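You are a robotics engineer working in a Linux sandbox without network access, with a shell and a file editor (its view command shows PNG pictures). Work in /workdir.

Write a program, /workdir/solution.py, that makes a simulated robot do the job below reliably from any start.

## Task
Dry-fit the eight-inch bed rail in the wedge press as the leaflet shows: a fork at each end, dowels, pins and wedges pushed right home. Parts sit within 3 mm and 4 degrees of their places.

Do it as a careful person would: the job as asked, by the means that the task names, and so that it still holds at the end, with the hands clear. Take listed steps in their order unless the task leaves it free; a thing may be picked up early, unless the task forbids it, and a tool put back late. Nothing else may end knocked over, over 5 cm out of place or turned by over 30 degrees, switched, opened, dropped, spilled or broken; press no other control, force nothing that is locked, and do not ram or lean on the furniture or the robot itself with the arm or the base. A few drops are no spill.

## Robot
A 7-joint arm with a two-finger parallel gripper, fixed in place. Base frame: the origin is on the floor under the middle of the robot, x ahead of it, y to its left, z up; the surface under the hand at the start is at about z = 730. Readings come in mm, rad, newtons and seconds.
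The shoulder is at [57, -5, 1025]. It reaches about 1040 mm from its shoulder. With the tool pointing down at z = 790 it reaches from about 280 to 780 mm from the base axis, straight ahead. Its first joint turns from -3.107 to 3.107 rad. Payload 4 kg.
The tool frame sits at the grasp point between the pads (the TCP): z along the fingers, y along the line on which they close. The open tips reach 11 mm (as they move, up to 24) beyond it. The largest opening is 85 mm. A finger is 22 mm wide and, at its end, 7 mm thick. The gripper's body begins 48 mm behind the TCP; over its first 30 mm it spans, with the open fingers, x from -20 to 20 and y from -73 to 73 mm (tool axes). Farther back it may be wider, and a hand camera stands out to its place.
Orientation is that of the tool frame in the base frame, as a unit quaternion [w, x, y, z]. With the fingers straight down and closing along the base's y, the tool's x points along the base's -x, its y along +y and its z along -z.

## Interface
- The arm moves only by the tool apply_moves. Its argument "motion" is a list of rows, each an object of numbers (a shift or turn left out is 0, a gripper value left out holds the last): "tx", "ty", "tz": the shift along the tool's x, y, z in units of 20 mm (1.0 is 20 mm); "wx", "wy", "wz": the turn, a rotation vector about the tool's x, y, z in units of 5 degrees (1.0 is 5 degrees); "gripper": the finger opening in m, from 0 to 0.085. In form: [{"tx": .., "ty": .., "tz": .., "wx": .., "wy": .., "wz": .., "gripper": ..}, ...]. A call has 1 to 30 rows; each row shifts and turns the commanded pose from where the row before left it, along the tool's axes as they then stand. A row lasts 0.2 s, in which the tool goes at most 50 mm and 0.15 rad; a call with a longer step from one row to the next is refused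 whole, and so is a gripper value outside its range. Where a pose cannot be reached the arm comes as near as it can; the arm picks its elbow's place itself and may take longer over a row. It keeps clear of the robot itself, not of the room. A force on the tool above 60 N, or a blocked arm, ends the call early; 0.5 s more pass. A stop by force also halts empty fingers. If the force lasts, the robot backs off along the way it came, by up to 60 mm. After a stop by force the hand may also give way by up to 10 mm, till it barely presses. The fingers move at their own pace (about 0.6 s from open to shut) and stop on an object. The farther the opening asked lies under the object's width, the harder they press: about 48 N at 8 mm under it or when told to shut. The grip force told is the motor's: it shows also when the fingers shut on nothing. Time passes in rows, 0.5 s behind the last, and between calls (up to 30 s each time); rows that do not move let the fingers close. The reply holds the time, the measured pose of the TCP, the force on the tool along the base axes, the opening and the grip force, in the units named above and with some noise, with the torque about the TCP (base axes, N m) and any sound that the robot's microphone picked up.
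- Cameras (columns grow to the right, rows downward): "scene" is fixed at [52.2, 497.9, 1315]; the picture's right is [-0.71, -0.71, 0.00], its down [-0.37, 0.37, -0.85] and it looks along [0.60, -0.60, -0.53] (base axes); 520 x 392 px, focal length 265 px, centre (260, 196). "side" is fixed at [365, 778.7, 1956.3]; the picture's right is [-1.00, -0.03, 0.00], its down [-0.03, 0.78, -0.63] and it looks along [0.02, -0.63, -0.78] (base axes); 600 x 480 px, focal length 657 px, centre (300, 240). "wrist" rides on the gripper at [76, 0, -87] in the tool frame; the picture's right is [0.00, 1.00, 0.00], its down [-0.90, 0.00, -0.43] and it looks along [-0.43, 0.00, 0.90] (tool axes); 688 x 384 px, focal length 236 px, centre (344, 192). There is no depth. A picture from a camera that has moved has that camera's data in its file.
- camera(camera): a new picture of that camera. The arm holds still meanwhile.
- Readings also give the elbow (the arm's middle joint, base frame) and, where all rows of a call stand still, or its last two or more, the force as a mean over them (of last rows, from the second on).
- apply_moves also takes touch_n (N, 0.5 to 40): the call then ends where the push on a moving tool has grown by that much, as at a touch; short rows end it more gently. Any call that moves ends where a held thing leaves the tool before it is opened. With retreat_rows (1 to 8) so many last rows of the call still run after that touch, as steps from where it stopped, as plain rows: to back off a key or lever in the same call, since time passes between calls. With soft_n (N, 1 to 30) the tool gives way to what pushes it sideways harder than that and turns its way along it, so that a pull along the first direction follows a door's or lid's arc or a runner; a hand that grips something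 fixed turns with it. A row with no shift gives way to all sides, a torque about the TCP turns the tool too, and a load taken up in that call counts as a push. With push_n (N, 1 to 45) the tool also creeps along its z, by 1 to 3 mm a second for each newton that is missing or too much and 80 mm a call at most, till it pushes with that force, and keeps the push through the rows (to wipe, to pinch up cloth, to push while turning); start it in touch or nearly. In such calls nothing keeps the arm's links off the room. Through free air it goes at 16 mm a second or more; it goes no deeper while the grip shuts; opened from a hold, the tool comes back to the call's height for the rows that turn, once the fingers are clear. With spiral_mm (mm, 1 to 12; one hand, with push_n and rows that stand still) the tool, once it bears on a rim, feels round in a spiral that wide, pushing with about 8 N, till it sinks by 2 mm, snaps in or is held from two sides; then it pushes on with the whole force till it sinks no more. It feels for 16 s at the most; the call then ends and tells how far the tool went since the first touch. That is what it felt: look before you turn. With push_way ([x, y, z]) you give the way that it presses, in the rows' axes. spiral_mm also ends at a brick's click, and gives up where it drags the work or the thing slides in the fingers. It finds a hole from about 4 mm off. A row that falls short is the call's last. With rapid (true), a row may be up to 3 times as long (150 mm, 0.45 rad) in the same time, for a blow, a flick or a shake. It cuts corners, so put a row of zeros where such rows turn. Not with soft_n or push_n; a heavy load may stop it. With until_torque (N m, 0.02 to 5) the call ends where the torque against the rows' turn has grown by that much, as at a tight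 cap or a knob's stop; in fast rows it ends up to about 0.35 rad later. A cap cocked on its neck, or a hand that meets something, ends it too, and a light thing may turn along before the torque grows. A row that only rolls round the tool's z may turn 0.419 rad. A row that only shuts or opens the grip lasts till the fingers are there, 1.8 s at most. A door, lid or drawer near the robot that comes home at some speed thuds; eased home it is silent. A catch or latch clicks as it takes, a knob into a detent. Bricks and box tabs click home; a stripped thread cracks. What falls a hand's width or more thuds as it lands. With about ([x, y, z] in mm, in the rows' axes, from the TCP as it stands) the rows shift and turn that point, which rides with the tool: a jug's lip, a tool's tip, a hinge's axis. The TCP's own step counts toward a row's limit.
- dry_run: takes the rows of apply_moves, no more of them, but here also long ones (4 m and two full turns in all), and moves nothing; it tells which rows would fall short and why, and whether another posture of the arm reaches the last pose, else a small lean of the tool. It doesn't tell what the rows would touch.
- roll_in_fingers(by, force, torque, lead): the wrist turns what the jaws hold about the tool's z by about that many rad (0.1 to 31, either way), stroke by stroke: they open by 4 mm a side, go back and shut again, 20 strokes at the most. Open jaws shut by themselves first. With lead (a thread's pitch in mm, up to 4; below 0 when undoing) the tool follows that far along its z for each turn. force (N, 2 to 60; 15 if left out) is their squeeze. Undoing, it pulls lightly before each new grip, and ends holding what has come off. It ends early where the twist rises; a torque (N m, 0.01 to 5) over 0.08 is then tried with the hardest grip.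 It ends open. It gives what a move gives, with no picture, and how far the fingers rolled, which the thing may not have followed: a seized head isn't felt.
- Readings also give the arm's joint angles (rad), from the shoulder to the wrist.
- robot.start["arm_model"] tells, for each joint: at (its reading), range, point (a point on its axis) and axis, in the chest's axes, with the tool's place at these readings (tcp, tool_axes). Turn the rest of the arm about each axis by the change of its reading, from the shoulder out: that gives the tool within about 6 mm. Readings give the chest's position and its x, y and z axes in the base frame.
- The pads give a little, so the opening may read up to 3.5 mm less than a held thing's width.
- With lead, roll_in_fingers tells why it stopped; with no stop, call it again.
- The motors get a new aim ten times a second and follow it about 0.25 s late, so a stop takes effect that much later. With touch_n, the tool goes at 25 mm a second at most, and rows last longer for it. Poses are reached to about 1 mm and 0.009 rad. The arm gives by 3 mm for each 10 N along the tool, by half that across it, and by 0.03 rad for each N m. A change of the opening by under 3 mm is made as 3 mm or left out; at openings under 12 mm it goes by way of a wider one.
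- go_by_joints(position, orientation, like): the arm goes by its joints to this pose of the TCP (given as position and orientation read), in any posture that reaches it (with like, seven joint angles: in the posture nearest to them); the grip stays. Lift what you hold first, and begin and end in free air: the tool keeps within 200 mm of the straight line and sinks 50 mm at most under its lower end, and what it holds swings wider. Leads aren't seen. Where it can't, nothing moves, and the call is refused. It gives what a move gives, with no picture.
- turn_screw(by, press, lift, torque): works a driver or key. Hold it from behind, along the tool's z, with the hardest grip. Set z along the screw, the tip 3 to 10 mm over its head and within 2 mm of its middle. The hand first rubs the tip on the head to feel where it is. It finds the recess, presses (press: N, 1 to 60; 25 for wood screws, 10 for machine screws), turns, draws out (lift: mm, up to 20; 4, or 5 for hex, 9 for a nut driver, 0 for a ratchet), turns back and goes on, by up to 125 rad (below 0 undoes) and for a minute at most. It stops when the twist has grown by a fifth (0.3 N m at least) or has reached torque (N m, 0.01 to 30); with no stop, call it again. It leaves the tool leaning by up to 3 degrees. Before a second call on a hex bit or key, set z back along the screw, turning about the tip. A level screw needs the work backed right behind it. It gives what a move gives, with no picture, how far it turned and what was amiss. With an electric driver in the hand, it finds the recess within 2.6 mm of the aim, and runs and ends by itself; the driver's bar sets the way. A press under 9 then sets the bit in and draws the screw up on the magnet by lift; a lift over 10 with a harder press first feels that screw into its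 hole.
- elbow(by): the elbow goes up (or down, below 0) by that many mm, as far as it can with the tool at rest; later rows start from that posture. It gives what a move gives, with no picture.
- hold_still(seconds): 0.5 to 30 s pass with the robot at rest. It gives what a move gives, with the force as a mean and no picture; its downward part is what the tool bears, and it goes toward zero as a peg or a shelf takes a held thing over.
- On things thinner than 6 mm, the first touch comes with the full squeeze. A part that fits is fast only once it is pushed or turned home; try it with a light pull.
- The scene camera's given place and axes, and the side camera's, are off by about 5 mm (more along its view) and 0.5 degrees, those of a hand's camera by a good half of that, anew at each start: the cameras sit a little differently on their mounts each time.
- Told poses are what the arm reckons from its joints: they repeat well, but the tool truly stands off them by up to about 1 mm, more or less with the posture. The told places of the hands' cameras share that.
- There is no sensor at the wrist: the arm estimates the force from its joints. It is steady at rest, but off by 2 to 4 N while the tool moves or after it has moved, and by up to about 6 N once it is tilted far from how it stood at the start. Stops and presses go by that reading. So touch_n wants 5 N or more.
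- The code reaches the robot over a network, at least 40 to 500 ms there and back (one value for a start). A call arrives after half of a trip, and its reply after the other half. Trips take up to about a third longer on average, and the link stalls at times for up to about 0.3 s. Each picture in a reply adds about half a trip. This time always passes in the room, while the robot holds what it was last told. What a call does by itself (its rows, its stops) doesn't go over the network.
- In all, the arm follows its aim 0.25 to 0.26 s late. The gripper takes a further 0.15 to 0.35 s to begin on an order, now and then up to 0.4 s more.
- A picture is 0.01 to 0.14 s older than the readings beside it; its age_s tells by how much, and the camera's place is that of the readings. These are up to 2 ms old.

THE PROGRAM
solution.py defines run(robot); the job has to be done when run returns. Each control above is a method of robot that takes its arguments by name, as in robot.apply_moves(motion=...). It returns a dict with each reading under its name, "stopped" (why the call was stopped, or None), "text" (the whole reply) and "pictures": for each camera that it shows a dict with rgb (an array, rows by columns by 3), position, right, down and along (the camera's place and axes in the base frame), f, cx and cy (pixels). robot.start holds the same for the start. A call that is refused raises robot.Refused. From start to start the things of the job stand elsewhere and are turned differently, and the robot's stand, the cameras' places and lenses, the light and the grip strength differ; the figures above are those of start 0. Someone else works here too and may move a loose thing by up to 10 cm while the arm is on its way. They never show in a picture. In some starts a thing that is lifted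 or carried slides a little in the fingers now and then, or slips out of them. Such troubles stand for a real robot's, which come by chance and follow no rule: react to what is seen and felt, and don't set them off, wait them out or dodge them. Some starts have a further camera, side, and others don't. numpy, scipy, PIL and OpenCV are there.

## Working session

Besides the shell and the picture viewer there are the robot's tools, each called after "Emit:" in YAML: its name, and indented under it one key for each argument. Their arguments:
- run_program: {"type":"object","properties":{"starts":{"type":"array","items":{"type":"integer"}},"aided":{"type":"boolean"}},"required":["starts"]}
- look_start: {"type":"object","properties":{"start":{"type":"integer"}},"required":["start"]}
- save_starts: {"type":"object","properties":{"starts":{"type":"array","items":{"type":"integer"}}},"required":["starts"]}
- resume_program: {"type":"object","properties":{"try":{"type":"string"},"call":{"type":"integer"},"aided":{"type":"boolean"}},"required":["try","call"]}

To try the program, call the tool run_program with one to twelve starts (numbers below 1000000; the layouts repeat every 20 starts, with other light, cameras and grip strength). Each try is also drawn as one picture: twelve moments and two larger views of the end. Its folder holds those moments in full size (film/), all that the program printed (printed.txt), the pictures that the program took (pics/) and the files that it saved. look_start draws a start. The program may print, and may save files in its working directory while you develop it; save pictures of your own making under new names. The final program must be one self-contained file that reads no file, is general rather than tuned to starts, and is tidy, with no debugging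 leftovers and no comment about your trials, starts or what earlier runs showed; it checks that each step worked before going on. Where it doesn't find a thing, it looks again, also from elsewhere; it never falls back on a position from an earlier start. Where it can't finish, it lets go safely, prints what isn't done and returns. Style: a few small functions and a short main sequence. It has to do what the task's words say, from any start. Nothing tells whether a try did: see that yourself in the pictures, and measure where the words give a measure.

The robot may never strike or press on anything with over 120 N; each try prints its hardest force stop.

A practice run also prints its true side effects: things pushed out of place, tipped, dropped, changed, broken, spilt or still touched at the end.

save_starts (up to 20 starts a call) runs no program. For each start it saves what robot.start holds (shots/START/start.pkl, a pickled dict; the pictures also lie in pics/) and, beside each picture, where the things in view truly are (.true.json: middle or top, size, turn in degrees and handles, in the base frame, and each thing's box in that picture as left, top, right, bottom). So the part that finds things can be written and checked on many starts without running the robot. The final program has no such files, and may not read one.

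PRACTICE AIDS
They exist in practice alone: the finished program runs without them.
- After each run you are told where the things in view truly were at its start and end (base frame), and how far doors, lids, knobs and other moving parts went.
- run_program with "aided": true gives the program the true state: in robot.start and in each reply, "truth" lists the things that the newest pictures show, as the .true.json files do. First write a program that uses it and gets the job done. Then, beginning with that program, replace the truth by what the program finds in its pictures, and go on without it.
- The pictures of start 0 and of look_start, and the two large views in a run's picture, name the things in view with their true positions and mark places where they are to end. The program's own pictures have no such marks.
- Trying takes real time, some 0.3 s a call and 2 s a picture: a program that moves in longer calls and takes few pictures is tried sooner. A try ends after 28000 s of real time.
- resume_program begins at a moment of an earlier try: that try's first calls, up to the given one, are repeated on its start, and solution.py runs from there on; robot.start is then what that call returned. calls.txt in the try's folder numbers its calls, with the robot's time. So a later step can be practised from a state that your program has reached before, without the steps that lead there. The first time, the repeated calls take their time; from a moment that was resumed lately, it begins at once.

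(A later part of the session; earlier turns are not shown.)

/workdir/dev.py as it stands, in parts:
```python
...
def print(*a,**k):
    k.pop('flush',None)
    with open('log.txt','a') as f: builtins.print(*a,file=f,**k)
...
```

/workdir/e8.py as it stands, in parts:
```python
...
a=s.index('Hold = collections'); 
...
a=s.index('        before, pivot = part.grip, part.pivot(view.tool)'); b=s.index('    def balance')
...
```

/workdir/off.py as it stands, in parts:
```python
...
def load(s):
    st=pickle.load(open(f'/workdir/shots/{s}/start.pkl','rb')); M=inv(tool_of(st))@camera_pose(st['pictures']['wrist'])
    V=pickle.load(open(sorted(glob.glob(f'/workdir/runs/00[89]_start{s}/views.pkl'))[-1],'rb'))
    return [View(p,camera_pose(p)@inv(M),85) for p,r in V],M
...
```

```bash
cd /workdir && cat src/h_job.py dev.py t1.py mk.sh lg.sh lr.sh ed.py t6.py
```

```text
# ---------------------------------------------------------------- handling parts

PECKS = ((0, 0), (0.9, 0), (-0.9, 0), (0, 1.2), (0, -1.2), (1.8, 0), (-1.8, 0))


def spot(cell, part, pose):
    """A seat for setting the part down at this pose."""
    mouth = 42 if part.long else 8 if pose is not part.origin else 20
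    return Seat(part.name, cell.press, inv(cell.press.pose) @ pose, [(0, 0, mouth + 32), (0, 0, mouth)], HALF_TURN[:1])


def open_poses(part, rest, press, obstacles):
    """Poses of the part on the open bench, from where it is easily gripped, the nearest first."""
    space, parked, middle = Space(obstacles, 85), copy.copy(part), apply(rest, part.shape.middle) * (1, 1, 0)
    places = apply(press.pose, np.mgrid[-470:340:50, -170:180:40, 0:1].reshape(3, -1).T)
    for place, yaw in itertools.product(sorted(places, key=lambda place: norm(place - part.centre)), range(0, 360, 45)):
        parked.pose = frame(place, (0, 0, heading(press.pose[:3, 0]) + yaw)) @ frame(-middle) @ rest
        over = (tool_pose(parked.centre + (0, 0, 45), heading(parked.pose[:3, 1]) + side) for side in CROSSWISE)
        if parked.gap(*[t for t in obstacles if t.name != "bench"]) > 28 and min(map(space.gap, over)) > 15:
            yield parked.pose


def parkings(cell, part, rest, obstacles):
    """Plans and places for setting the part down in the open in this way."""
    choices = [hold for hold in part.spare if (rest @ hold.tool)[2, 2] < -0.42]
    picks = [plan for plan in grasps(part, choices, obstacles)
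             if Space([part], plan.hold.opening).gap(plan.pose @ plan.hold.tool) > 1]
    for pose in open_poses(part, rest, cell.press, obstacles) if picks else ():
        if plan := best_plan(picks, spot(cell, part, pose), obstacles):
            yield plan, spot(cell, part, pose)


def park_upright(cell, part):
    """A plan and a spot for setting the part down upright in the open, or None."""
    choices = itertools.islice(parkings(cell, part, part.lies[0], cell.obstacles(part)), 12)
    return min(choices, key=lambda choice: choice[0].cost, default=None)


def park_lying(cell, part, seat):
    """A plan and a spot for laying a fallen part down so that it can be gripped better, or None."""
    obstacles, parked = cell.obstacles(part), copy.copy(part)
    for rest in part.lies[1:2]:
        for plan, parking in itertools.islice(parkings(cell, part, rest, obstacles), 60):
            parked.pose = parking.pose()
            if plan_fitting(parked, seat, obstacles) or any(parkings(cell, parked, part.lies[0], obstacles)):
                return plan, parking
    return None


def choose(cell, seat):
    """The next plan and its goal: the seat, else a spot for a part that is hard to grip or that is in its way."""
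    parts = cell.loose(seat.kind)
    plans = filter(None, (plan_fitting(part, seat, cell.obstacles(part)) for part in parts))
    plan = next(plans, None) if len(parts) > 2 else min(plans, key=lambda plan: plan.cost, default=None)
    if plan:
        return plan, seat
    beside = sorted((part for part in cell.loose() if 25 > part.gap(*parts) and part not in parts),
                    key=lambda part: part.gap(*parts))
    for choice in itertools.chain((park_upright(cell, part) or park_lying(cell, part, seat) for part in parts),
                                  (park_upright(cell, part) for part in beside)):
        if choice:
            return choice
    raise Stuck(f"the {seat.kind} can't be gripped")


def approach(cell, part, hold):
    """Bring the open fingers near a part, and see on the way just where it lies."""
    cell.arm.set_fingers(hold.opening)
    near = part.pose @ hold.tool @ shift(z=-45)
    if part.long:
        sides = heading(part.pose[:3, 0]) + np.array(CROSSWISE)
        views = cell.views_of(part.centre, 180, sorted(sides, key=lambda yaw: abs(wrap(yaw - bearing(part.centre)))))
    else:
        ways = (cell.space().climb(near, max(near[2, 3] + 50, BENCH_Z + 170), margin) for margin in MARGINS)
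        cell.travel(next(filter(None, ways), [near])[-1])
        views = [cell.look()]
    for view in itertools.islice(views, 1):
        confirm(cell, part, view)
    cell.travel(part.pose @ hold.tool @ shift(z=-45), 0)
    confirm(cell, part, cell.look(), not part.long)


def take(cell, plan):
    """Pick up a part."""
    arm, (_, part, part.pose, hold) = cell.arm, plan
    print("  hold", part.name, round(plan.cost, 1), tool_angles(part.pose @ hold.tool), hold.opening) #D
    part.tried += (part.pose @ hold.tool,)
    approach(cell, part, hold)
    arm.move(part.pose @ hold.tool @ shift(z=-25), part.pose @ hold.tool, touch_n=10)
    if norm((arm.tool - part.pose @ hold.tool)[:3, 3]) < 3.5:
        arm.set_fingers(0)
    print("  shut", arm.opening, arm.reading["gripper_force"], arm.force) #D
    if not -4.5 < arm.opening - hold.width < 2:
        arm.set_fingers(hold.opening)
        arm.glide(arm.aim @ shift(z=-45))
        lose(part)
    view = cell.look()
    off = unframe(inv(view.tool) @ part.pose @ hold.tool)
    part.grip = frame(off[:3] * (1, 0, 1), off[3:] * (0, 1, 0)) @ inv(hold.tool)
    part.hold, part.origin, cell.held = hold, part.pose, part
    cell.sight.refine(part, [view], (hold.play ** 0.5, 0.4, 1, 0.01, 0.7 * hold.play, 0.1), (4, 2.5, 1.5, 1.5))
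    arm.glide(shift(z=20) @ arm.aim, step=10)
    arm.glide(shift(z=25) @ arm.aim)
    check_grip(cell)


def check_grip(cell):
    """See how the part sits in the fingers. Gives the view, and how far the part has moved in them."""
    part, before = cell.held, cell.held.grip
    if cell.slipped:
        raise Trouble(f"the {part.name} has slipped out")
    view = cell.look()
    cell.sight.refit_held(part, view)
    moved = norm(apply(part.grip, part.shape.corners) - apply(before, part.shape.corners), axis=1).max()
    print("   grip", cell.arm.robot.n, part.name, round(moved, 1), unframe(inv(before @ part.pivot(view.tool)) @ part.grip @ part.pivot(view.tool)), cell.arm.opening) #D
    if moved > 2.5: print("  SLID", cell.arm.robot.n, part.name, round(moved, 1)) #D
    return view, moved


def bring(cell, seat):
    """Carry the held part to the mouth of its seat."""
    cell.travel(cell.tool_at(seat, seat.lead[0]))
    for away in seat.lead[1:]:
        check_grip(cell)
        if not cell.arm.move(cell.tool_at(seat, away), touch_n=8):
            raise Trouble(f"the {seat.kind} met something on its way")
        cell.arm.settle()


def feel_in(cell, seat, aside):
    """Feel the held part into its seat from a little aside, as far as it goes with ease. Gives the way left."""
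    arm, part, mouth = cell.arm, cell.held, seat.lead[-1]
    view, moved = check_grip(cell)
    if seat.base is not cell.press:
        cell.sight.refine(seat.base, [view], (0.5, 0.4, 0.1, 0.05, 0.02, 0.05), (2.5, 1.5, 1.5))
    if moved > 1:
        arm.glide(cell.tool_at(seat, mouth + aside))
    print("  mouth", seat.offset(arm.tool @ part.grip) - np.r_[mouth, 0, 0, 0]) #D
    start = cell.shifted_to(seat, mouth + aside)
    goal = cell.shifted_to(seat, (mouth * (seat.way == 0) + aside) / 2 - seat.short * seat.way)
    if arm.move(start, frame(12 * seat.direction) @ start, step=1.5, touch_n=8):
        if not part.long or check_grip(cell)[1] < 3.5:
            arm.move(frame(2.5 * seat.direction) @ goal, touch_n=9)
    way_left = (goal - arm.tool)[:3, 3]
    left, entered = way_left @ seat.direction, -mouth @ seat.way - seat.short - (14 if part.long else 10)
    print("  in", seat.kind, aside, seat.offset(arm.tool @ part.grip), arm.force, str(arm.reading["stopped"])[:20]) #D
    if 4 < left < entered and norm(np.cross(way_left, seat.direction)) < 3:
        left = arm.shove(goal, seat.direction, 4, 24)
        arm.move(frame(-left * seat.direction) @ goal)
    return left + seat.short


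def enter(cell, seat):
    """Bring the held part into its seat, far enough to let go of it."""
    bring(cell, seat)
    for aside in np.array(PECKS) @ np.eye(3)[seat.way == 0][::-1]:
        if feel_in(cell, seat, aside) < seat.enough and not cell.slipped:
            return
        cell.arm.glide(cell.tool_at(seat, seat.lead[-1] + aside))
    raise Trouble(f"the {seat.kind} doesn't go in")


def let_go(cell):
    """Open the fingers and draw them clear of the part."""
    arm, part, cell.held = cell.arm, cell.held, None
    part.pose, part.grip = arm.tool @ part.grip, None
    arm.set_fingers(part.hold.width + 8)
    arm.glide(next(tool for tool in (arm.aim @ shift(z=-back) for back in itertools.count(25, 5))
                   if part.gap(Thing("hand", gripper_shape(0), pose=tool)) > 4))


def set_down(cell, place):
    """Set the held part down. It has to be found anew, as it may settle in another way."""
    enter(cell, place)
    cell.held.lost = True
    let_go(cell)


def empty_hand(cell):
    """After a trouble: take note of a part that has slipped out, or put the held one back."""
    part = cell.held
    if cell.slipped:
        part.pose, part.grip, part.lost, cell.held = cell.arm.tool @ part.grip, None, True, None
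        part.pose = landing(cell, part)
    elif part is not None:
        set_down(cell, spot(cell, part, part.origin))


def plan_poke(cell, seat):
    """The best tool pose at which the shut fingers touch the back of the part when it is home."""
    back, way, tips = apply(seat.pose(), seat.part.back), seat.direction, finger_reach(0)
    along = way if seat.way[2] == 0 else cell.press.pose[:3, 0]
    space, pokes = Space(cell.obstacles(seat.part), 0), []
    for side, tilt in itertools.product(BOTH, range(-25, 26, 5)):
        yaw, slope = heading(side * along), np.tan(np.radians(side * tilt))
        if seat.way[2]:
            poke = tool_pose(back, yaw, tilt) @ shift(z=-tips - 3 * abs(slope))
        else:
            poke = tool_pose(back + 15 * (way * min(0, slope) - (0, 0, 1)), yaw, tilt) @ shift(-11.3 * side, 0, -tips)
        cost = space.cost([poke, frame(-(seat.enough + 6) * way) @ poke])
        pokes.append((cost + abs(tilt) + abs(tool_angles(poke) - tool_angles(cell.arm.aim))[0] / 60, poke))
    return min(pokes, key=lambda choice: choice[0])[1]


def press_home(cell, seat):
    """Push the part in with the shut fingers. Tells whether they felt it stop at home."""
    arm, part, way = cell.arm, seat.part, seat.direction
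    poke, left = plan_poke(cell, seat), seat.left(part.pose)
    arm.set_fingers(0)
    cell.travel(frame(-(left + 7) * way) @ poke, 0)
    for _ in range(4):
        arm.move(frame(-(min(left, 6) + 1 if seat.kind == "wedge" else left + 1) * way) @ poke, step=5)
        left = arm.shove(poke, way, 2.5, 50 if seat.way[2] else 24)
        arm.move(frame(-(max(left, 0) + 8) * way) @ poke)
        arm.settle()
        if left < 2.5:
            break
    arm.glide(shift(z=30) @ arm.aim)
    part.pose = frame(-max(left, 0) * way) @ seat.pose()
    return -4 < left < 2.5


# ---------------------------------------------------------------- the job

def fill(cell, seat):
    """Put a part into the seat. One that can't be gripped for it is first set down in a better way."""
    for _ in range(5):
        for part in cell.parts:
            if part.lost:
                find(cell, part)
        plan, goal = choose(cell, seat)
        if goal is not seat: print("  PARK", plan.part.name, goal.place[:3, 3], goal.place[2, :3]) #D
        take(cell, plan)
        if goal is seat:
            enter(cell, seat)
            seat.part = plan.part
            return let_go(cell)
        set_down(cell, goal)
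    raise Stuck(f"the {seat.kind} can't be gripped for its place")


def is_home(cell, seat):
    """Push the part home where that is needed, and check it. A fork that stands aside is to be placed again."""
    pushed = seat.kind in ("dowel", "pin", "wedge")
    felt = (pushed or seat.left(seat.part.pose) > 2.5) and press_home(cell, seat)
    if felt and pushed:
        return True
    if abs(inspect(cell, seat)[0]) > 2.3 and seat.kind == "fork":
        seat.part = None
        return False
    return felt or (not pushed and seat.left(seat.part.pose) < 2.5)


def complete(cell, seat):
    """Fit a part into the seat, and try again after a trouble."""
    for _ in range(7):
        try:
            empty_hand(cell)
            if seat.part is None or seat.part.lost:
                seat.part = None
                fill(cell, seat)
            if is_home(cell, seat):
                seat.part.pose = seat.part.pose if seat.kind == "wide board" else seat.pose()
                return
        except Trouble as trouble:
            print("  TROUBLE", cell.arm.robot.n, trouble, cell.arm.opening) #D
            print(f"Trying again: {trouble}.")
    raise Stuck(f"the {seat.kind} doesn't go home")


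def withdraw(cell):
    """Set down what is still held, and take the hand up and clear."""
    arm = cell.arm
    arm.aim = arm.tool
    try:
        empty_hand(cell)
    except Trouble:
        if cell.held is not None:
            arm.move(shift(z=BENCH_Z - arm.aim[2, 3]) @ arm.aim, touch_n=8)
            let_go(cell)
    cell.travel(raised(arm.aim, BENCH_Z + 400, True))


def run(robot):
    cell = Cell(robot)
    left = list(cell.seats)
    try:
        survey(cell)
        while left:
            complete(cell, left[0])
            left.pop(0)
    except (Stuck, Trouble, robot.Refused) as reason:
        print(f"Stopped: {reason}. Not fitted: {', '.join(seat.kind for seat in left)}.")
    try:
        withdraw(cell)
    except (Trouble, robot.Refused) as reason:
        print(f"The hand is not clear: {reason}.")

VERB=False
import builtins
def print(*a,**k):
    k.pop('flush',None)
    with open('log.txt','a') as f: builtins.print(*a,file=f,**k)
import re,pickle,json,time,os,copy,traceback
np.set_printoptions(precision=2,suppress=True,linewidth=200)
class Tap:
    def __init__(s,robot,n=0): s.r=robot; s.n=n; s.start=robot.start; s.Refused=robot.Refused; s.log=[]
    def __getattr__(s,k):
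        f=getattr(s.r,k)
        def g(**a):
            r=f(**a); s.n+=1; s.last=r
            if k=='apply_moves':
                t=[l for l in r['text'].split('\n') if l and not re.match(r'(time_s|position|orientation|wrist_|opening|gripper_force|joint angles|elbow|chest)',l)]
                t=' | '.join(t)
                if t and (VERB or re.search('short|reach|limit|thud|click|sound|block|left the',t)): print('  TEXT',s.n,t[:400],np.array(r['joint angles']))
            return r
        return g
def state(c):
    return dict(mount=c.sight.mount,told=c.sight.told_mount,cast=c.sight.cast,sharp=c.sight.clarity,aim=c.arm.aim,offset=c.arm.offset,reading={k:v for k,v in c.arm.reading.items() if k!='pictures'},
        things=[{k:(list(v) if k=='hold' and v else v) for k,v in t.__dict__.items() if k in('pose','grip','hides_others','hold','lost','origin','tried')} for t in c.sight.things],
        seats=[(None if s.part is None else c.parts.index(s.part),None) for s in c.seats],n=c.arm.robot.n)
def restore(c,d):
    c.sight.mount,c.sight.told_mount,c.sight.cast,c.sight.clarity,c.arm.aim,c.arm.offset,c.arm.reading=[d[k] for k in('mount','told','cast','sharp','aim','offset','reading')]
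    for t,x in zip(c.sight.things,d['things']): t.__dict__.update(x)
    for s,(i,turn) in zip(c.seats,d['seats']): 
        s.part=None if i is None else c.parts[i]
    c.first_views=c.first_views or [None]; c.sight.clarity=c.sight.clarity or 1.0
    c.held=next((t for t in c.parts if t.grip is not None),None)
    c.bench.pose=c.walls.pose=c.rack.pose=c.press.pose
    for t in c.parts:
        if isinstance(t.hold,list): t.hold=Hold(*(t.hold+[0.25])[:5])
def mark(c,name):
    pickle.dump(state(c),open(f'state_{name}.pkl','wb')); print(f'== {name} call {c.arm.robot.n} t={c.arm.reading.get("time_s")} cpu={time.process_time():.0f}',flush=True)
_look=Cell.look
def look(c):
    v=_look(c); n=c.arm.robot.n
    pickle.dump((c.arm.robot.last['pictures']['wrist'],v.tool,dict(state(c),truth=c.arm.robot.last.get('truth'))),open(f'look_{n:04d}.pkl','wb')); return v
Cell.look=look
def begin(robot,path=None):
    if path is None: return Cell(Tap(robot))
    d=pickle.load(open(path,'rb')); d=d[2] if isinstance(d,tuple) else d; t=Tap(robot,d['n']); t.start=dict(d['reading'],pictures={'wrist':dict(position=(0,0,0),right=(1,0,0),down=(0,1,0),along=(0,0,1))}); c=Cell(t); restore(c,d); c.first_views=first_views(os.path.dirname(path)); return c
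TN={'wide cherry board':'wide board','narrow cherry board':'narrow board','shouldered batten':'batten','walnut fork':'fork','steel pin':'pin','red wedge':'wedge','fluted dowel':'dowel'}
_look2=Cell.look
def look(c):
    v=_look2(c); tr=c.arm.robot.last.get('truth')
    if tr and c.first_views and c.parts[-1].pose is not None:
        tr=tr['things'] if isinstance(tr,dict) else tr
        for t in tr:
            k=TN.get(t['name'])
            if not k: continue
            cand=[(np.array(t['centre'])-apply(p.pose_at(v.tool),p.shape.middle),p) for p in c.parts if p.name==k and p.pose is not None]
            if not cand: continue
            d,p=min(cand,key=lambda x:norm(x[0]))
            if p.grip is not None: print('   true held',c.arm.robot.n,k,v.tool[:3,:3].T@d,'tilt',t['tilt'])
            elif norm(d)>4: print('   TRUE off',c.arm.robot.n,k,d,t['yaw'],t['tilt'],t['foot_top_z'])
    return v
Cell.look=look

def first_views(run):
    import glob
    L=[pickle.load(open(f,'rb')) for f in sorted(glob.glob(run+'/look_00[0123]*.pkl'))]
    return [View(p,t,85) for p,t,d in L if d['things'][2]['pose'] is None][-11:]
_find=find
def find(c,part):
    try: _find(c,part)
    finally:
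        tr=c.arm.robot.last.get('truth') or []; tr=tr['things'] if isinstance(tr,dict) else tr
        T=[t for t in tr if TN.get(t['name'])==part.name and all(norm(np.array(t['centre'])-p.centre)>8 for p in c.parts if p is not part and p.pose is not None)]
        print('  find truth',[(apply(inv(c.press.pose),t['centre']).round(),t['tilt']) for t in T])
_complete=complete
def complete(c,s):
    i=c.seats.index(s)
    if i==0: mark(c,0)
    _complete(c,s); mark(c,i+1)
_run=run
def run(robot):
    _run(Tap(robot))
    for l in open('log.txt'):
        if l.startswith(('Stopped','The hand')): builtins.print(l)
cd /workdir; cat src/*.py dev.py ${1:-t1.py} > solution.py; python -c "import solution"
# compact log: lg.sh rundir
grep -E "^  (press|in |seated|TROUBLE|find|SLID|PARK|DROP)|^Stopped|^   (flat|tumbled)|^GAVE|Error|Traceback|TRUE" $1/log.txt | sed 's/  */ /g; s/\[ /[/g' | awk '/^ press/{printf "%s%s ", $2,($3=="False"?"!":""); next} /^ in /{sub(/\] \[.*/,"]"); printf "%s ", $0; next} /TRUE/{k=$4 $5 $6 $7; if(!(k in S)){S[k]=1; print}; next} {print}' | cut -c1-${2:-330}
# recovery log
grep -E "^  (in |TROUBLE|find|SLID|PARK|DROP|hold|shut|TEXT)|^Stopped|^   (flat|tumbled)|^GAVE|Error|Traceback|^==" $1/log.txt | grep -v "snap\|TROUBLE.*dropped" | sed 's/  */ /g; s/\[ /[/g; s/array//g; s/joints allow[^|]*|//' | awk '/^ in /{sub(/\] \[[^]]*\] [^]]*$/,"]"); printf "%s ", $0; next} /^ (hold|shut)/{printf "%s;", $0; next} /^==/{print "== " $2; next} {print}' | cut -c1-${2:-260}
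def sub(f,a,b):
    f='/workdir/'+f; s=open(f).read(); assert s.count(a)==1,(f,a,s.count(a)); open(f,'w').write(s.replace(a,b))
RESUME='/workdir/runs/031_start167/look_0523.pkl'
def run(robot):
    c=begin(robot,RESUME); seat=c.seats[14]; print(c.held and c.held.name,c.arm.reading['joint angles'])
    enter(c,seat); seat.part=c.held; let_go(c); print(is_home(c,seat)); withdraw(c)
```

```bash
cd /workdir && for d in runs/0[2-3]*; do s=$(grep -h "SLID" $d/log.txt 2>/dev/null | awk '{$1=""; printf "%s;", $0}'); [ -n "$s" ] && echo "$(basename $d): $s"; done | cut -c1-260
```

```text
027_start100:  281 narrow board 5.6; 304 fork 26.1; 349 batten 3.0;
027_start102:  46 wide board 23.0; 51 wide board 20.8; 57 wide board 3.9;
029_start126:  53 wide board 3.9; 57 wide board 5.0;
031_start161:  306 narrow board 7.5;
031_start167:  296 narrow board 5.6;
031_start168:  318 narrow board 8.7;
033_start186:  58 wide board 4.8; 67 wide board 16.2; 1356 narrow board 3.2;
033_start189:  1156 narrow board 8.2; 1710 pin 3.0;
033_start191:  59 wide board 5.8; 2770 fork 4.5;
035_start202:  60 wide board 21.3; 66 wide board 9.4;
035_start209:  407 fork 3.7; 556 wedge 3.1; 671 wedge 4.5;
035_start213:  718 wedge 4.3;
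035_start215:  364 narrow board 4.9; 516 pin 3.2;
035_start216:  520 batten 3.8; 617 wedge 3.1;
```

```bash
cd /workdir && grep -n -E "grip|true held|SLID|mouth|  in |TEXT|TROUBLE" runs/035_start202/log.txt | head -40 | cut -c1-220; echo; grep -n -E "grip|true held|SLID|mouth|  in |TEXT|TROUBLE" runs/027_start102/log.txt | head -24 | cut -c1-220;  echo; grep -n -E "grip|true held|SLID|mouth|  in |TEXT|TROUBLE" runs/033_start186/log.txt | head -24 | cut -c1-220
```

```text
22:   true held 60 wide board [ 2.01  2.15 20.98] tilt 0
23:   grip 60 wide board 21.3 [ -0.27   0.04 -21.24  -0.    -0.04  -0.02] 19.8
24:  SLID 60 wide board 21.3
25:   true held 66 wide board [-1.09  0.83  9.02] tilt 1
26:   grip 66 wide board 9.4 [-0.08  0.05 -9.27  0.    0.07  0.05] 19.8
27:  SLID 66 wide board 9.4
28:   true held 68 wide board [-0.97  0.39  0.44] tilt 0
29:   grip 68 wide board 0.1 [-0.    0.03  0.    0.   -0.    0.01] 19.8
30:   true held 70 wide board [-0.58  0.79 -0.42] tilt 0
31:   grip 70 wide board 0.0 [-0.   -0.    0.01 -0.   -0.   -0.  ] 19.8
32:  mouth [ 1.48 -0.42  0.13 -0.06 -0.07  0.07]
33:   true held 72 wide board [-0.99  0.95 -0.04] tilt 1
34:   grip 72 wide board 0.1 [-0.   -0.   -0.03  0.    0.01  0.01] 19.8
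35:  in wide board [0. 0. 0.] [-9.95 -3.01 26.23 -0.8   0.23 -0.54] [-1.7 -0.1 -3.7] stopped in row 2: th
36:  TROUBLE 74 the wide board has slipped out 0.0
38:  TEXT 75 joints allow a turn about the tool's z of: [5.236, -2.269] | stopped in row 1: the held thing left the tool; the commanded pose is now the measured one [-0.87  0.62 -0.29  1.35  0.17  1.2   1.36]
40:  TROUBLE 75 the arm was stopped on its way: stopped in row 1: the held thing left the tool; the commanded pose is now the measured one 0.0
273:  TROUBLE 594 the wide board is not where it was 34.6
482:  TROUBLE 1116 the wide board is not where it was 34.6
699:  TROUBLE 1656 the wide board is not where it was 34.6
885:  TROUBLE 2139 the wide board is not where it was 34.6
1106:  TROUBLE 2680 the wide board is not where it was 33.4

18:   true held 34 wide board [0.26 0.82 0.59] tilt 0
19:   grip 34 wide board 0.1 [-0.01 -0.06  0.03  0.   -0.01  0.03] 19.6
20:   true held 37 wide board [-0.88  0.25 -0.02] tilt 0
21:   grip 37 wide board 0.1 [ 0.02 -0.02 -0.02  0.    0.01  0.02] 19.6
22:   true held 39 wide board [-0.74  0.27 -0.11] tilt 0
23:   grip 39 wide board 0.1 [ 0.01 -0.03  0.01  0.    0.   -0.02] 19.6
24:   true held 41 wide board [-0.66 -0.02 -0.19] tilt 0
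25:   grip 41 wide board 0.0 [-0.    0.   -0.02 -0.    0.01 -0.  ] 19.6
26:  mouth [ 1.99  0.26  0.3   0.1  -0.36  0.3 ]
27:   true held 43 wide board [-0.13  0.03  0.36] tilt 1
28:   grip 43 wide board 0.2 [-0.18 -0.01  0.05 -0.   -0.02 -0.01] 19.6
29:  in wide board (0, 0) [-9.45 -0.24 21.49 -0.13  0.17  0.05] [ 0.9  0.3 -3.5] stopped in row 2: th
30:   true held 46 wide board [ 4.09  0.55 -0.22] tilt 7
31:   grip 46 wide board 23.0 [-1.09 -0.04  0.16  0.   -7.25  0.01] 19.6
32:  SLID 46 wide board 23.0
33:  mouth [13.03 -0.06  0.23 -0.02 -7.22 -0.04]
34:   true held 48 wide board [ 0.11  0.02 -0.12] tilt 1
35:   grip 48 wide board 0.5 [-0.39  0.08  0.18 -0.   -0.03  0.02] 19.6
36:  in wide board (0.9, 0) [-7.95 -0.31 23.34  0.03 -0.11 -0.19] [ 0.4  0.3 -3.6] stopped in row 2: th
37:   true held 51 wide board [ 3.39 -0.08 -0.1 ] tilt 7
38:   grip 51 wide board 20.8 [-0.92  0.15  0.11  0.01 -6.57  0.1 ] 19.6
39:  SLID 51 wide board 20.8
40:  mouth [12.83  0.77  1.45 -0.14 -6.75 -0.14]
41:  in wide board (-0.9, 0) [ 0.07 -1.33 36.5  -0.25 -0.35 -0.32] [ 0.9 -1.  -1.5] stopped in row 11: t

24:   true held 53 wide board [ 0.06 -0.17 -0.1 ] tilt 0
25:   grip 53 wide board 0.0 [ 0.01 -0.01  0.01 -0.    0.   -0.  ] 19.5
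26:   true held 58 wide board [ 1.08 -0.33  5.03] tilt 0
27:   grip 58 wide board 4.8 [ 0.04 -0.18 -4.61  0.   -0.09  0.04] 19.5
28:  SLID 58 wide board 4.8
29:   true held 60 wide board [ 0.82 -0.06  0.47] tilt 0
30:   grip 60 wide board 0.1 [-0.   -0.01  0.02 -0.   -0.   -0.03] 19.5
31:   true held 62 wide board [ 0.64 -0.48 -0.32] tilt 0
32:   grip 62 wide board 0.0 [ 0.    0.01 -0.01 -0.   -0.   -0.  ] 19.5
33:  mouth [ 0.52 -0.39  0.56  0.03 -0.14  0.04]
34:   true held 64 wide board [ 0.91 -0.55  0.13] tilt 1
35:   grip 64 wide board 0.1 [ 0.07 -0.01  0.04  0.    0.01  0.02] 19.5
36:  in wide board [0. 0. 0.] [-5.42  0.04 26.84  0.27 -0.4  -0.1 ] [-1.1  1.  -4. ] stopped in row 1: th
37:   true held 67 wide board [ 4.18 -0.34  0.11] tilt 5
38:   grip 67 wide board 16.2 [ 0.66 -0.05  0.28 -0.    5.    0.09] 19.5
39:  SLID 67 wide board 16.2
40:  mouth [ 0.82  0.14  0.8  -0.14 -0.13 -0.11]
41:   true held 70 wide board [ 0.7  -0.41  0.53] tilt 0
42:   grip 70 wide board 0.1 [ 0.07 -0.02 -0.06 -0.   -0.01  0.02] 19.5
43:  in wide board [0.  0.9 0. ] [ 0.25  0.3   0.46  0.03 -0.12  0.06] [0.5 1.1 3.5] None
52:   true held 90 dowel [-1.13  0.71  0.81] tilt 0
53:   grip 90 dowel 0.5 [ 0.    0.51 -0.2   0.   -0.    0.  ] 9.6
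54:  TEXT 92 mean force: [0.09, 0.4, -0.48] | joints allow a turn about the tool's z of: [3.84, -3.491] | heard: thud [-0.46  0.35  0.41  1.63 -0.17  1.36 -0.13]
56:  TROUBLE 94 dropped 0.0
```

```bash
cd /workdir && cat > o36.py <<'E'
import glob,pickle,re,sys,numpy as np
from scipy.spatial.transform import Rotation
np.set_printoptions(precision=2,suppress=True,linewidth=220)
for d in sorted(glob.glob('runs/0[23][0-9]_*')):
    try: L=open(d+'/log.txt').read().split('\n')
    except: continue
    last=None
    for i,l in enumerate(L):
        m=re.match(r'   grip (\d+) (wide board|narrow board|batten)',l)
        if m: last=(int(m[1]),m[2])
        if l.startswith('  mouth') and last and last[1]==sys.argv[1]:
            nx=None;out=None
            for k in L[i+1:i+12]:
                m=re.match(r'   grip (\d+) (wide board|narrow board|batten) (\S+)',k)
                if m and nx is None: nx=int(m[1]); mv=m[3]
                if k.startswith('  in '): out=k; break
            if out is None or last[1] not in out: continue
            if nx is None: print(d[5:],'stopped early',l[8:],out[:90]); continue
            try: a,b=[pickle.load(open(f'{d}/look_{n:04d}.pkl','rb'))[2] for n in (last[0],nx)]
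            except Exception as e: continue
            R=a['things'][0]['pose'][:3,:3]
            df=R.T@(np.array(b['reading']['wrist_force'])-a['reading']['wrist_force']); dt=R.T@(np.array(b['reading']['wrist_torque'])-a['reading']['wrist_torque'])
            print(d[5:],nx,'mouth',re.sub(' +',' ',l[8:])[:20],'dF',df,'dT',dt,'mv',mv,re.sub(' +',' ',out.split(last[1])[1])[:50])
E
python o36.py "wide board"
```

```text
027_start100 44 mouth [ 0.46 0.02 -0.1 0.1 dF [ 1.4  0.4 -0.8] dT [-0.    0.3  -0.23] mv 0.1  (0, 0) [ 0.3 -0.64 0.14 0.01 -0.12 -0.04] [1. 1.1
027_start102 43 mouth [ 1.99 0.26 0.3 0.1  dF [-3.24  1.99  6.2 ] dT [-0.14 -0.18 -0.03] mv 0.2  (0, 0) [-9.45 -0.24 21.49 -0.13 0.17 0.05] [ 0.9 
027_start102 48 mouth [13.03 -0.06 0.23 -0 dF [-4.31 -0.06  4.51] dT [-0.05 -0.46  0.44] mv 0.5  (0.9, 0) [-7.95 -0.31 23.34 0.03 -0.11 -0.19] [ 0
027_start102 stopped early [12.83  0.77  1.45 -0.14 -6.75 -0.14]   in wide board (-0.9, 0) [ 0.07 -1.33 36.5  -0.25 -0.35 -0.32] [ 0.9 -1.  -1.5] stopped i
027_start102 stopped early [ 0.74 -0.27 -0.19  0.27 -0.25 -0.1 ]   in wide board (0, 1.2) [-1.02 -0.02 34.99 -0.12 -0.14 -0.02] [-0.4 -0.6 -1. ] stopped in
027_start102 59 mouth [ 4.74 0.55 -1.22 0. dF [-1.27 -0.42  2.6 ] dT [ 0.04 -0.3   0.14] mv 0.1  (0, -1.2) [-0.57 0.18 0.41 0.14 0.13 0.08] [0.9 1
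027_start108 45 mouth [-0.39 -0.72 -0.03 - dF [ 0.4 -0.1  1. ] dT [-0.11  0.01  0.13] mv 0.1  (0, 0) [ 0.8 -0.71 0.22 -0.13 -0.07 -0.07] [ 0. -
027_start117 43 mouth [-0.89 -0.48 0.59 -0 dF [ 0.28 -0.28 -1.2 ] dT [ 0.02  0.05 -0.  ] mv 0.1  (0, 0) [-0.6 -0.23 0.63 -0.04 0.2 -0.15] [ 0.3 0.
028_start120 68 mouth [ 1.07 0.42 -0.12 -0 dF [-0.4  0.1  0.9] dT [-0.07 -0.08  0.09] mv 0.1  (0, 0) [-0.39 -0.16 0.27 0.01 0.09 -0.11] [-0.9 -
028_start122 67 mouth [ 0.4 -0.26 -0.43 0. dF [-1.49 -0.64 -0.6 ] dT [ 0.04  0.   -0.03] mv 0.1  (0, 0) [-0.07 -0.46 0.5 0.11 -0.03 0.1 ] [-0.4 0.
028_start124 68 mouth [ 0.88 -0.4 0.38 0.1 dF [-0.42 -0.28  0.7 ] dT [0.06 0.04 0.14] mv 0.1  (0, 0) [-0.04 -0.49 0.44 0.05 0.03 0.07] [-0.9 0.
028_start125 68 mouth [-0.37 -0.13 0.11 -0 dF [-0.57 -0.14  0.8 ] dT [ 0.09  0.01 -0.09] mv 0.0  (0, 0) [-0.29 -0.84 0.23 -0.06 -0.08 -0. ] [0.5 0
029_start126 stopped early [-0.08 -0.67 -0.59 -0.16  0.07  0.24]   in wide board [0. 0. 0.] [-0.62 -0.45 35.71 -0.24 -0.33 -0.09] [ 0.4 -4.6 -2.9] stopped 
029_start126 stopped early [ 0.8   0.16 -0.82 -0.16 -0.27  0.06]   in wide board [0.  0.9 0. ] [-0.89 -0.07 35.48 -0.08 -0.19 -0.02] [ 0.  -2.6 -2.6] stopp
029_start126 stopped early [ 0.99  1.17 -0.46  0.08 -0.21  0.14]   in wide board [ 0.  -0.9  0. ] [-1.05 -1.12 35.15 -0.   -0.29 -0.02] [ 0.3 -3.9 -3.7] st
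029_start126 stopped early [ 0.66 -0.95 -0.61 -0.08  0.15 -0.04]   in wide board [1.2 0.  0. ] [-0.82 -0.37 34.28 -0.08 -0.34  0.13] [ 0.3  0.3 -4.5] stopp
029_start126 60 mouth [-1.38 0.23 -0.18 0. dF [1.2 0.6 1.3] dT [-0.11 -0.    0.03] mv 0.1  [-1.2 0. 0. ] [-0.77 -0.66 0.4 -0. 0.12 0.05] [ 0
029_start130 44 mouth [ 0.59 -0.35 0.08 -0 dF [-0.6 -0.6  0.4] dT [-0.12 -0.16  0.01] mv 0.1  [0. 0. 0.] [-0.18 0.14 -0.01 -0.03 -0.28 -0.08] [
029_start133 45 mouth [ 0.69 1.23 -0.66 0. dF [-0.2  0.6  0.2] dT [-0.03 -0.11  0.01] mv 0.3  [0. 0. 0.] [-0.33 -0.66 0.49 -0.01 -0.02 -0.18] [
031_start161 51 mouth [-0.05 -1.01 0.02 0. dF [-1.13 -1.13 -0.2 ] dT [ 0.04 -0.03 -0.18] mv 0.1  [0. 0. 0.] [ 0.14 -0.6 0.51 -0.04 -0.01 0.14] [0.
031_start167 53 mouth [ 0.4 -0.63 1.06 0.0 dF [ 0.8 -0.2 -0.3] dT [-0.02  0.01  0.18] mv 0.1  [0. 0. 0.] [ 0.53 -0.63 0.58 0.02 -0.21 0.09] [ 0
031_start168 52 mouth [ 0.23 -0.65 -0.05 0 dF [-1.2  1.4  0.4] dT [-0.24 -0.32  0.05] mv 0.2  [0. 0. 0.] [ 0.51 -0.67 0.51 -0.04 -0.13 0. ] [-0
031_start172 53 mouth [ 0.31 -0.12 0.68 0. dF [-2.19  1.63  6.9 ] dT [ 0.08 -0.2  -0.03] mv 0.1  [0. 0. 0.] [-0.46 -0.11 0.74 0.08 0.43 -0.13] [1.
031_start174 53 mouth [ 0.4 0.09 0.42 -0.0 dF [ 1.9  0.7 -0.3] dT [-0.07  0.22  0.02] mv 0.1  [0. 0. 0.] [ 0.04 -0.35 0.24 -0.01 -0.11 0.12] [-
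031_start177 52 mouth [-0.25 -0.63 0.38 -0 dF [-1.98  0.57 -2.9 ] dT [-0.1  -0.37  0.03] mv 0.1  [0. 0. 0.] [ 0.09 -0.34 0.44 -0.03 0.01 0.11] [-1
032_start180 51 mouth [-0.01 0.2 -0.08 -0. dF [-0.4  0.3 -1.3] dT [-0.01 -0.1   0.06] mv 0.1  [0. 0. 0.] [ 0.56 -0.59 0.53 -0.09 -0.12 0.06] [0
032_start183 52 mouth [-0.25 0.04 -0.22 0. dF [-0.35 -0.35 -1.9 ] dT [0.15 0.04 0.06] mv 0.1  [0. 0. 0.] [ 0.64 -0.48 0.76 0.14 -0.17 0.18] [0.
032_start185 51 mouth [-0.17 0.05 -0.18 0. dF [-0.42 -0.    0.3 ] dT [-0.01 -0.01 -0.  ] mv 0.1  [0. 0. 0.] [ 0.01 0.03 0.39 0.08 0.06 -0.03] [-0.
033_start186 64 mouth [ 0.52 -0.39 0.56 0. dF [-2.31  1.69  6.  ] dT [-0.2  -0.22  0.07] mv 0.1  [0. 0. 0.] [-5.42 0.04 26.84 0.27 -0.4 -0.1 ] [-1
033_start186 70 mouth [ 0.82 0.14 0.8 -0.1 dF [ 0.1 -1.8  1.6] dT [-0.22  0.05  0.01] mv 0.1  [0. 0.9 0. ] [ 0.25 0.3 0.46 0.03 -0.12 0.06] [0.
033_start189 63 mouth [ 0.15 -0.49 -0.58 - dF [ 0.14  0.57 -0.6 ] dT [-0.13 -0.11  0.02] mv 0.3  [0. 0. 0.] [-0.76 -0.25 0.4 -0. 0.16 -0.22] [0.7 
033_start191 65 mouth [-0.73 0.85 0.37 0.0 dF [-1.4 -0.1 -2. ] dT [ 0.1  -0.13  0.03] mv 0.0  [0. 0. 0.] [ 0.39 -0.29 0.4 -0.06 -0.1 0.06] [ 0.
035_start200 stopped early [ 0.59  0.83 -0.69 -0.03 -0.06 -0.23]   in wide board [0. 0. 0.] [-0.46 -0.73 35.92  0.13  0.1  -0.23] [-1.6  1.2 -4.3] stopped 
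035_start200 stopped early [-0.63 -0.42  0.31  0.14  0.09 -0.18]   in wide board [0.  0.9 0. ] [-0.04  0.02 34.91  0.3   0.42 -0.18] [-2.   0.7 -2.9] stopp
035_start200 stopped early [-0.51  0.51 -0.1   0.13 -0.05 -0.18]   in wide board [ 0.  -0.9  0. ] [ 0.05 -0.28 34.3   0.38  0.51  0.06] [-1.5  3.3 -1.4] st
035_start200 81 mouth [ 0.02 -1.18 0.28 -0 dF [-0.6 -1.1  1.3] dT [ 0.09 -0.15  0.18] mv 0.1  [1.2 0. 0. ] [ 1.57 -0.57 0.03 -0.02 -0.35 0.02] 
035_start202 72 mouth [ 1.48 -0.42 0.13 -0 dF [-4.58  0.65  5.81] dT [ 0.19 -0.6   0.02] mv 0.1  [0. 0. 0.] [-9.95 -3.01 26.23 -0.8 0.23 -0.54] [-
035_start203 73 mouth [-0.16 -0.52 0.49 -0 dF [0.64 0.35 0.5 ] dT [-0.06 -0.03 -0.1 ] mv 0.1  [0. 0. 0.] [ 0.15 -0.48 0.51 -0.03 0.15 -0.07] [-
035_start204 74 mouth [-0.03 -0.01 -0.26 0 dF [-0.85  0.85 -0.2 ] dT [-0.13 -0.02  0.01] mv 0.1  [0. 0. 0.] [-0.26 -0.57 0.61 0.03 -0.11 -0.2 ] [-
035_start205 73 mouth [ 0.12 -0.03 0.21 0. dF [-1.2   0.78 -1.  ] dT [-0.32 -0.25  0.08] mv 0.1  [0. 0. 0.] [ 0.74 -0.38 0.57 0.02 0.05 0.08] [0.3
035_start206 72 mouth [ 0.11 -0.36 0.07 -0 dF [-0.6 -0.9 -1.6] dT [ 0.13  0.11 -0.02] mv 0.1  [0. 0. 0.] [ 0.49 -0.52 0.1 -0.11 -0.07 -0.18] [0
035_start209 75 mouth [ 0.01 -0.37 -0.87 - dF [ 1.13  1.27 -0.6 ] dT [-0.18  0.33  0.  ] mv 0.1  [0. 0. 0.] [ 0.75 -0.37 0.35 -0.18 -0.17 0.17] [-
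035_start211 72 mouth [-0.44 0.21 0.68 -0. dF [ 0.2 -0.6 -0.3] dT [ 0.12  0.05 -0.03] mv 0.0  [0. 0. 0.] [ 0.36 -0.08 -0.05 0.02 -0.05 0.18] [-
035_start213 72 mouth [-0.03 -0.23 0.2 -0. dF [-0.2  2.1 -1.2] dT [-0.33  0.11  0.06] mv 0.1  [0. 0. 0.] [ 0.18 0.57 0.26 0.07 -0.08 -0.07] [-1
035_start215 72 mouth [ 0.09 0.07 0.24 -0. dF [-0.1 -2.6 -2. ] dT [0.28 0.22 0.18] mv 0.0  [0. 0. 0.] [-0.09 -0.16 0.52 -0.02 -0.06 -0.18] [
035_start216 72 mouth [-0.45 0.44 0.81 -0. dF [ 2.4  0.3 -0.4] dT [-0.29  0.3   0.14] mv 0.1  [0. 0. 0.] [-0.29 -0.42 0.37 -0.07 0.08 -0.27] [-
035_start218 74 mouth [-0.4 -0.67 -0.17 -0 dF [ 2.3 -0.9  2. ] dT [ 0.19  0.47 -0.03] mv 0.1  [0. 0. 0.] [ 0.21 -0.71 0.77 -0.38 -0.12 -0.1 ] [
```

```bash
cd /workdir && python o36.py "narrow board"; python o36.py batten
```

```text
027_start100 287 mouth [-0.52 -0.09 -0.27 - dF [-0.1 -0.9 -0.1] dT [ 0.08 -0.6   0.26] mv 0.0  (0, 0) [ 0.19 0.26 -1.1 -0.08 0.03 0.16] [0.2 2.6
027_start102 303 mouth [ 1.32 0.26 -0.19 0. dF [-1.2   0.35 -0.1 ] dT [-0.13  0.21  0.08] mv 0.1  (0, 0) [-0.44 -0.25 -0.47 0.06 -0.02 0.03] [0. 1.
027_start108 290 mouth [-0.08 0.11 0.09 0.2 dF [ 1.6 -0.6  1.7] dT [0.12 0.15 0.04] mv 0.1  (0, 0) [-0.31 -0.35 -1.27 -0.24 0.04 -0.14] [-1.9
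027_start117 280 mouth [-0.42 -0.32 -0.23 - dF [-0.49 -1.77 -0.3 ] dT [ 0.18 -0.18  0.06] mv 0.1  (0, 0) [ 0.02 -0.25 -0.86 -0.04 0.05 -0.08] [ 0.2
031_start161 312 mouth [ 0.37 -0.08 -0.36 0 dF [3.33 1.62 3.7 ] dT [-0.38 -0.37  0.23] mv 0.1  [0. 0. 0.] [ 2.6 0.28 -1.58 -0.03 -0.53 0.05] [2.
031_start167 302 mouth [-0.1 -0.05 -0.37 -0 dF [ 0.   0.3 -0.7] dT [-0.05 -0.08 -0.09] mv 0.1  [0. 0. 0.] [ 0.07 -0.3 -1.95 -0.01 0.15 0.34] [ 0
031_start168 324 mouth [ 0.1 -0.1 -0.26 -0. dF [ 0.2 -0.6  0.6] dT [ 0.12 -0.2   0.02] mv 0.1  [0. 0. 0.] [ 0.6 0.07 -1.11 0. -0.47 0.1 ] [1.5 0
031_start172 320 mouth [ 0.03 -0.02 -0.56 0 dF [ 0.92 -1.49 -0.1 ] dT [ 0.25  0.25 -0.11] mv 0.1  [0. 0. 0.] [-0.26 -0.16 -0.58 0.15 0.23 0.04] [ 0
031_start174 299 mouth [-0.17 0.14 0.04 0.1 dF [ 0.9 -0.4 -0.3] dT [0.04 0.13 0.05] mv 0.1  [0. 0. 0.] [ 0.19 0.25 -1.54 0.01 0.12 -0.23] [0.
031_start177 306 mouth [ 0.76 0.1 0.06 -0.0 dF [-1.13  1.13  0.4 ] dT [-0.06 -0.06  0.07] mv 0.1  [0. 0. 0.] [-0.46 -0.5 -1.03 -0.01 -0.04 -0.24] [
033_start186 1362 mouth [ 0.06 -0.26 0.2 -0. dF [-0.2 -0.1 -0.7] dT [ 0.08 -0.08  0.03] mv 0.0  [0. 0. 0.] [ 0.29 0.06 -0.69 0.02 0.23 -0.15] [-0
033_start189 1162 mouth [-0.28 -0.51 0.35 0. dF [ 0.57 -0.42 -0.1 ] dT [ 0.06  0.19 -0.05] mv 0.1  [0. 0. 0.] [ 0.77 0.22 -0.64 0.03 -0.68 0.06] [-0
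033_start191 1814 mouth [ 0.05 -0.13 0.16 0. dF [-0.6  0.2 -1. ] dT [-0.07 -0.14  0.04] mv 0.0  [0. 0. 0.] [-0.46 -0.75 8.66 -0.17 -0.09 -0.05] [
033_start191 1951 mouth [ 0.61 -0.03 0.08 0. dF [-1.4 -0.1 -1.7] dT [-0.01 -0.11  0.02] mv 0.0  [0. 0. 0.] [-0.38 -0.2 7.92 -0.01 -0.15 -0.05] [-
035_start200 371 mouth [ 0.31 0.49 -0.43 0. dF [ 1.  -0.2  0.5] dT [-0.04 -0.06 -0.11] mv 0.0  [0. 0. 0.] [-0.07 0.16 -1.93 0.03 0.15 -0.08] [0.
035_start204 357 mouth [ 0.16 0.27 -0.61 -0 dF [ 0.07 -0.5  -0.8 ] dT [ 0.11  0.24 -0.  ] mv 0.0  [0. 0. 0.] [ 0.23 -0.15 -1.45 -0.14 0.21 -0.16] [
035_start205 354 mouth [ 0.45 0.23 -0.04 0. dF [0.57 1.13 0.7 ] dT [-0.13  0.25  0.22] mv 0.1  [0. 0. 0.] [ 0.41 0.01 -1.24 0.11 -0.11 0.29] [-1
035_start206 374 mouth [-0.28 -0.08 1.23 0. dF [-0.3 -0.2  0.5] dT [ 0.05 -0.09 -0.01] mv 0.1  [0. 0. 0.] [-0.3 -0.29 -1.58 0.02 0.04 -0.14] [-1
035_start209 380 mouth [-0.32 -0.15 -0.31 - dF [ 0.28 -0.14  0.8 ] dT [ 0.12 -0.02 -0.05] mv 0.1  [0. 0. 0.] [-0.15 0.21 -1.39 -0.19 -0.17 -0.25] [
035_start211 365 mouth [ 0.03 0.03 -0.25 0. dF [ 0.4 -0.1  0.5] dT [0.09 0.14 0.05] mv 0.0  [0. 0. 0.] [ 0.28 -0.17 -1.04 0.04 -0.02 0.15] [ 
035_start213 369 mouth [-0.1 -0.54 0.76 0.0 dF [0.  0.5 0.7] dT [0.11 0.07 0.03] mv 0.1  [0. 0. 0.] [-0.45 -0.07 -0.88 0.11 0.13 0.09] [ 0
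035_start215 370 mouth [ 0.35 0.08 -0.53 -0 dF [ 1.1 -0.2 -0.6] dT [-0.04  0.4   0.05] mv 0.1  [0. 0. 0.] [ 0.08 -0.46 -1.12 -0.03 -0.05 0.14] [
035_start216 435 mouth [ 0.32 0.56 0.42 0.0 dF [0.3 0.6 0.3] dT [-0.05 -0.24  0.01] mv 0.0  [0. 0. 0.] [-0.19 0.01 -1.19 0.09 -0.01 0.01] [-0
035_start218 374 mouth [-0.15 -0.43 0.5 0.0 dF [ 1.  -0.4  0.1] dT [-0.06  0.2   0.38] mv 0.1  [0. 0. 0.] [ 0.42 -0.07 -1.04 0.04 0.07 -0.25] [ 
027_start100 353 mouth [-1.22 0.99 0.7 0. - dF [ 1.4 -1.8 -1.1] dT [ 0.09 -0.07 -0.02] mv 0.0  (0, 0) [ 0.26 0.01 -1.09 -0.07 0.11 0.11] [-0.5 0
027_start108 357 mouth [ 0.32 -0.46 0.15 0. dF [-2.7   0.11 -1.3 ] dT [ 0.05 -0.31  0.03] mv 0.3  (0, 0) [ 0.19 -0.29 -0.75 -0.13 0.19 0.08] [-0.1 
027_start117 344 mouth [ 0.04 -0.25 -0.32 0 dF [0.85 1.27 0.2 ] dT [-0.23  0.1  -0.03] mv 0.0  (0, 0) [ 0.09 -0.49 -0.94 -0.06 0.19 0.08] [ 0.5 
031_start161 384 mouth [-0.72 0.55 -0.36 0. dF [ 0.35 -1.48  2.8 ] dT [ 0.2   0.02 -0.31] mv 0.2  [0. 0. 0.] [ 0.26 -0.09 -0.31 0.1 -0.11 0.32] [-0
031_start167 374 mouth [ 0.6 0.19 -0.14 0.1 dF [-1.7 -0.2  0.8] dT [ 0.02 -0.17 -0.02] mv 0.0  [0. 0. 0.] [ 0.66 -0.41 -0.65 -0.14 -0.06 0.02] [
031_start168 394 mouth [ 0.68 -0.2 0.18 0.0 dF [-0.4  0.1 -0.6] dT [-0.27 -0.04 -0.  ] mv 0.0  [0. 0. 0.] [ 0.65 -0.26 -0.79 0.04 0.09 0.33] [-0
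031_start172 389 mouth [-0.17 -0.45 -0.88 - dF [ 0.21 -0.21 -0.7 ] dT [ 0.08  0.12 -0.11] mv 0.0  [0. 0. 0.] [ 0.28 0.09 -0.66 -0.06 0.01 -0.03] [ 
031_start174 367 mouth [-0.04 -0.22 0.01 -0 dF [-0.9  0.5  0.2] dT [-0.07 -0.14 -0.06] mv 0.0  [0. 0. 0.] [ 0.18 0.15 -0.76 -0.03 0.07 0.06] [0.
031_start177 373 mouth [ 0.43 0.91 -0.46 -0 dF [ 0.99 -1.28  1.9 ] dT [0.18 0.25 0.26] mv 0.1  [0. 0. 0.] [ 0.08 0.1 -1.37 -0.2 0.22 0.08] [ 0.2
033_start186 1776 mouth [-0.18 0.78 -0.3 0.2 dF [0.5 0.5 0.7] dT [-0.02  0.02  0.08] mv 0.2  [0. 0. 0.] [-0.12 0.15 -1.18 0.17 -0.28 -0.14] [0
033_start189 1561 mouth [ 0.08 0.67 -0.34 0. dF [0.21 1.49 0.9 ] dT [-0.25  0.02 -0.04] mv 0.0  [0. 0. 0.] [-0.39 0.25 -2.03 0.09 0.46 -0.1 ] [-0
033_start191 3008 mouth [ 0.47 0.2 -0.53 0.2 dF [-0.7  0.9  0.1] dT [-0.13 -0.11 -0.02] mv 0.0  [0. 0. 0.] [ 0.42 -0.16 1.12 0.22 -0.55 0.11] [ 0
035_start200 458 mouth [ 0.06 -0.37 0.25 -0 dF [ 0.3 -0.3  0.1] dT [ 0.14  0.06 -0.1 ] mv 0.0  [0. 0. 0.] [ 0.12 -0.52 -1.27 -0.05 0.29 0.16] [-
035_start204 446 mouth [ 0.27 0.86 0.69 0.3 dF [-0.71 -1.27  0.3 ] dT [ 0.13 -0.2  -0.06] mv 0.0  [0. 0. 0.] [-0.44 0.16 -0.8 0.04 0.04 0.11] [-0.2
035_start205 445 mouth [-0.24 0.27 -0.65 -0 dF [-1.48  0.07 -0.7 ] dT [-0.06 -0.23 -0.03] mv 0.1  [0. 0. 0.] [ 0.08 -0.24 -0.97 -0.11 -0.13 -0.07] 
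035_start206 468 mouth [-0.16 0.72 -0.42 -0 dF [-0.4  0.6  1.4] dT [-0.28 -0.15 -0.08] mv 0.2  [0. 0. 0.] [ 0.21 -0.04 -0.6 -0.17 -0.06 0.09] [-
035_start209 469 mouth [-0.38 1.12 -0.08 -0 dF [-0.21  0.78 -1.9 ] dT [ 0.01  0.01 -0.05] mv 0.1  [0. 0. 0.] [-0.28 -0.27 -1. -0.02 0.21 0.09] [-0.
035_start211 460 mouth [ 0.07 0.15 -0.09 0. dF [-0.1  0.7  0.1] dT [-0.09 -0.12  0.08] mv 0.1  [0. 0. 0.] [-0.14 0.11 -0.4 -0.02 0.02 -0.02] [-0
035_start213 455 mouth [ 0.34 0.95 -0.57 -0 dF [-1.6   0.    1.31] dT [ 0.08 -0.19  0.03] mv 0.0  [0. 0. 0.] [ 0.26 -0.01 -0.18 -0.04 -0.05 0.07] [
035_start215 463 mouth [-0.25 0.01 -0.31 0. dF [ 0.5 -0.7  0.6] dT [0.08 0.17 0.04] mv 0.1  [0. 0. 0.] [ 0.24 -0.33 -0.76 -0.05 0.07 0.03] [0
035_start216 524 mouth [-0.75 -0.01 0.24 0. dF [-0.2  1.   0.2] dT [-0.08  0.03 -0.21] mv 0.0  [0. 0. 0.] [ 0.07 -0.45 -0.86 -0.01 -0.03 0.14] [
035_start218 464 mouth [-0.62 0.56 -0.19 0. dF [-2.3 -0.8  0. ] dT [ 0.01 -0.49 -0.24] mv 0.0  [0. 0. 0.] [-0.45 -0.48 -0.38 -0.07 0.09 0.07] [-
```

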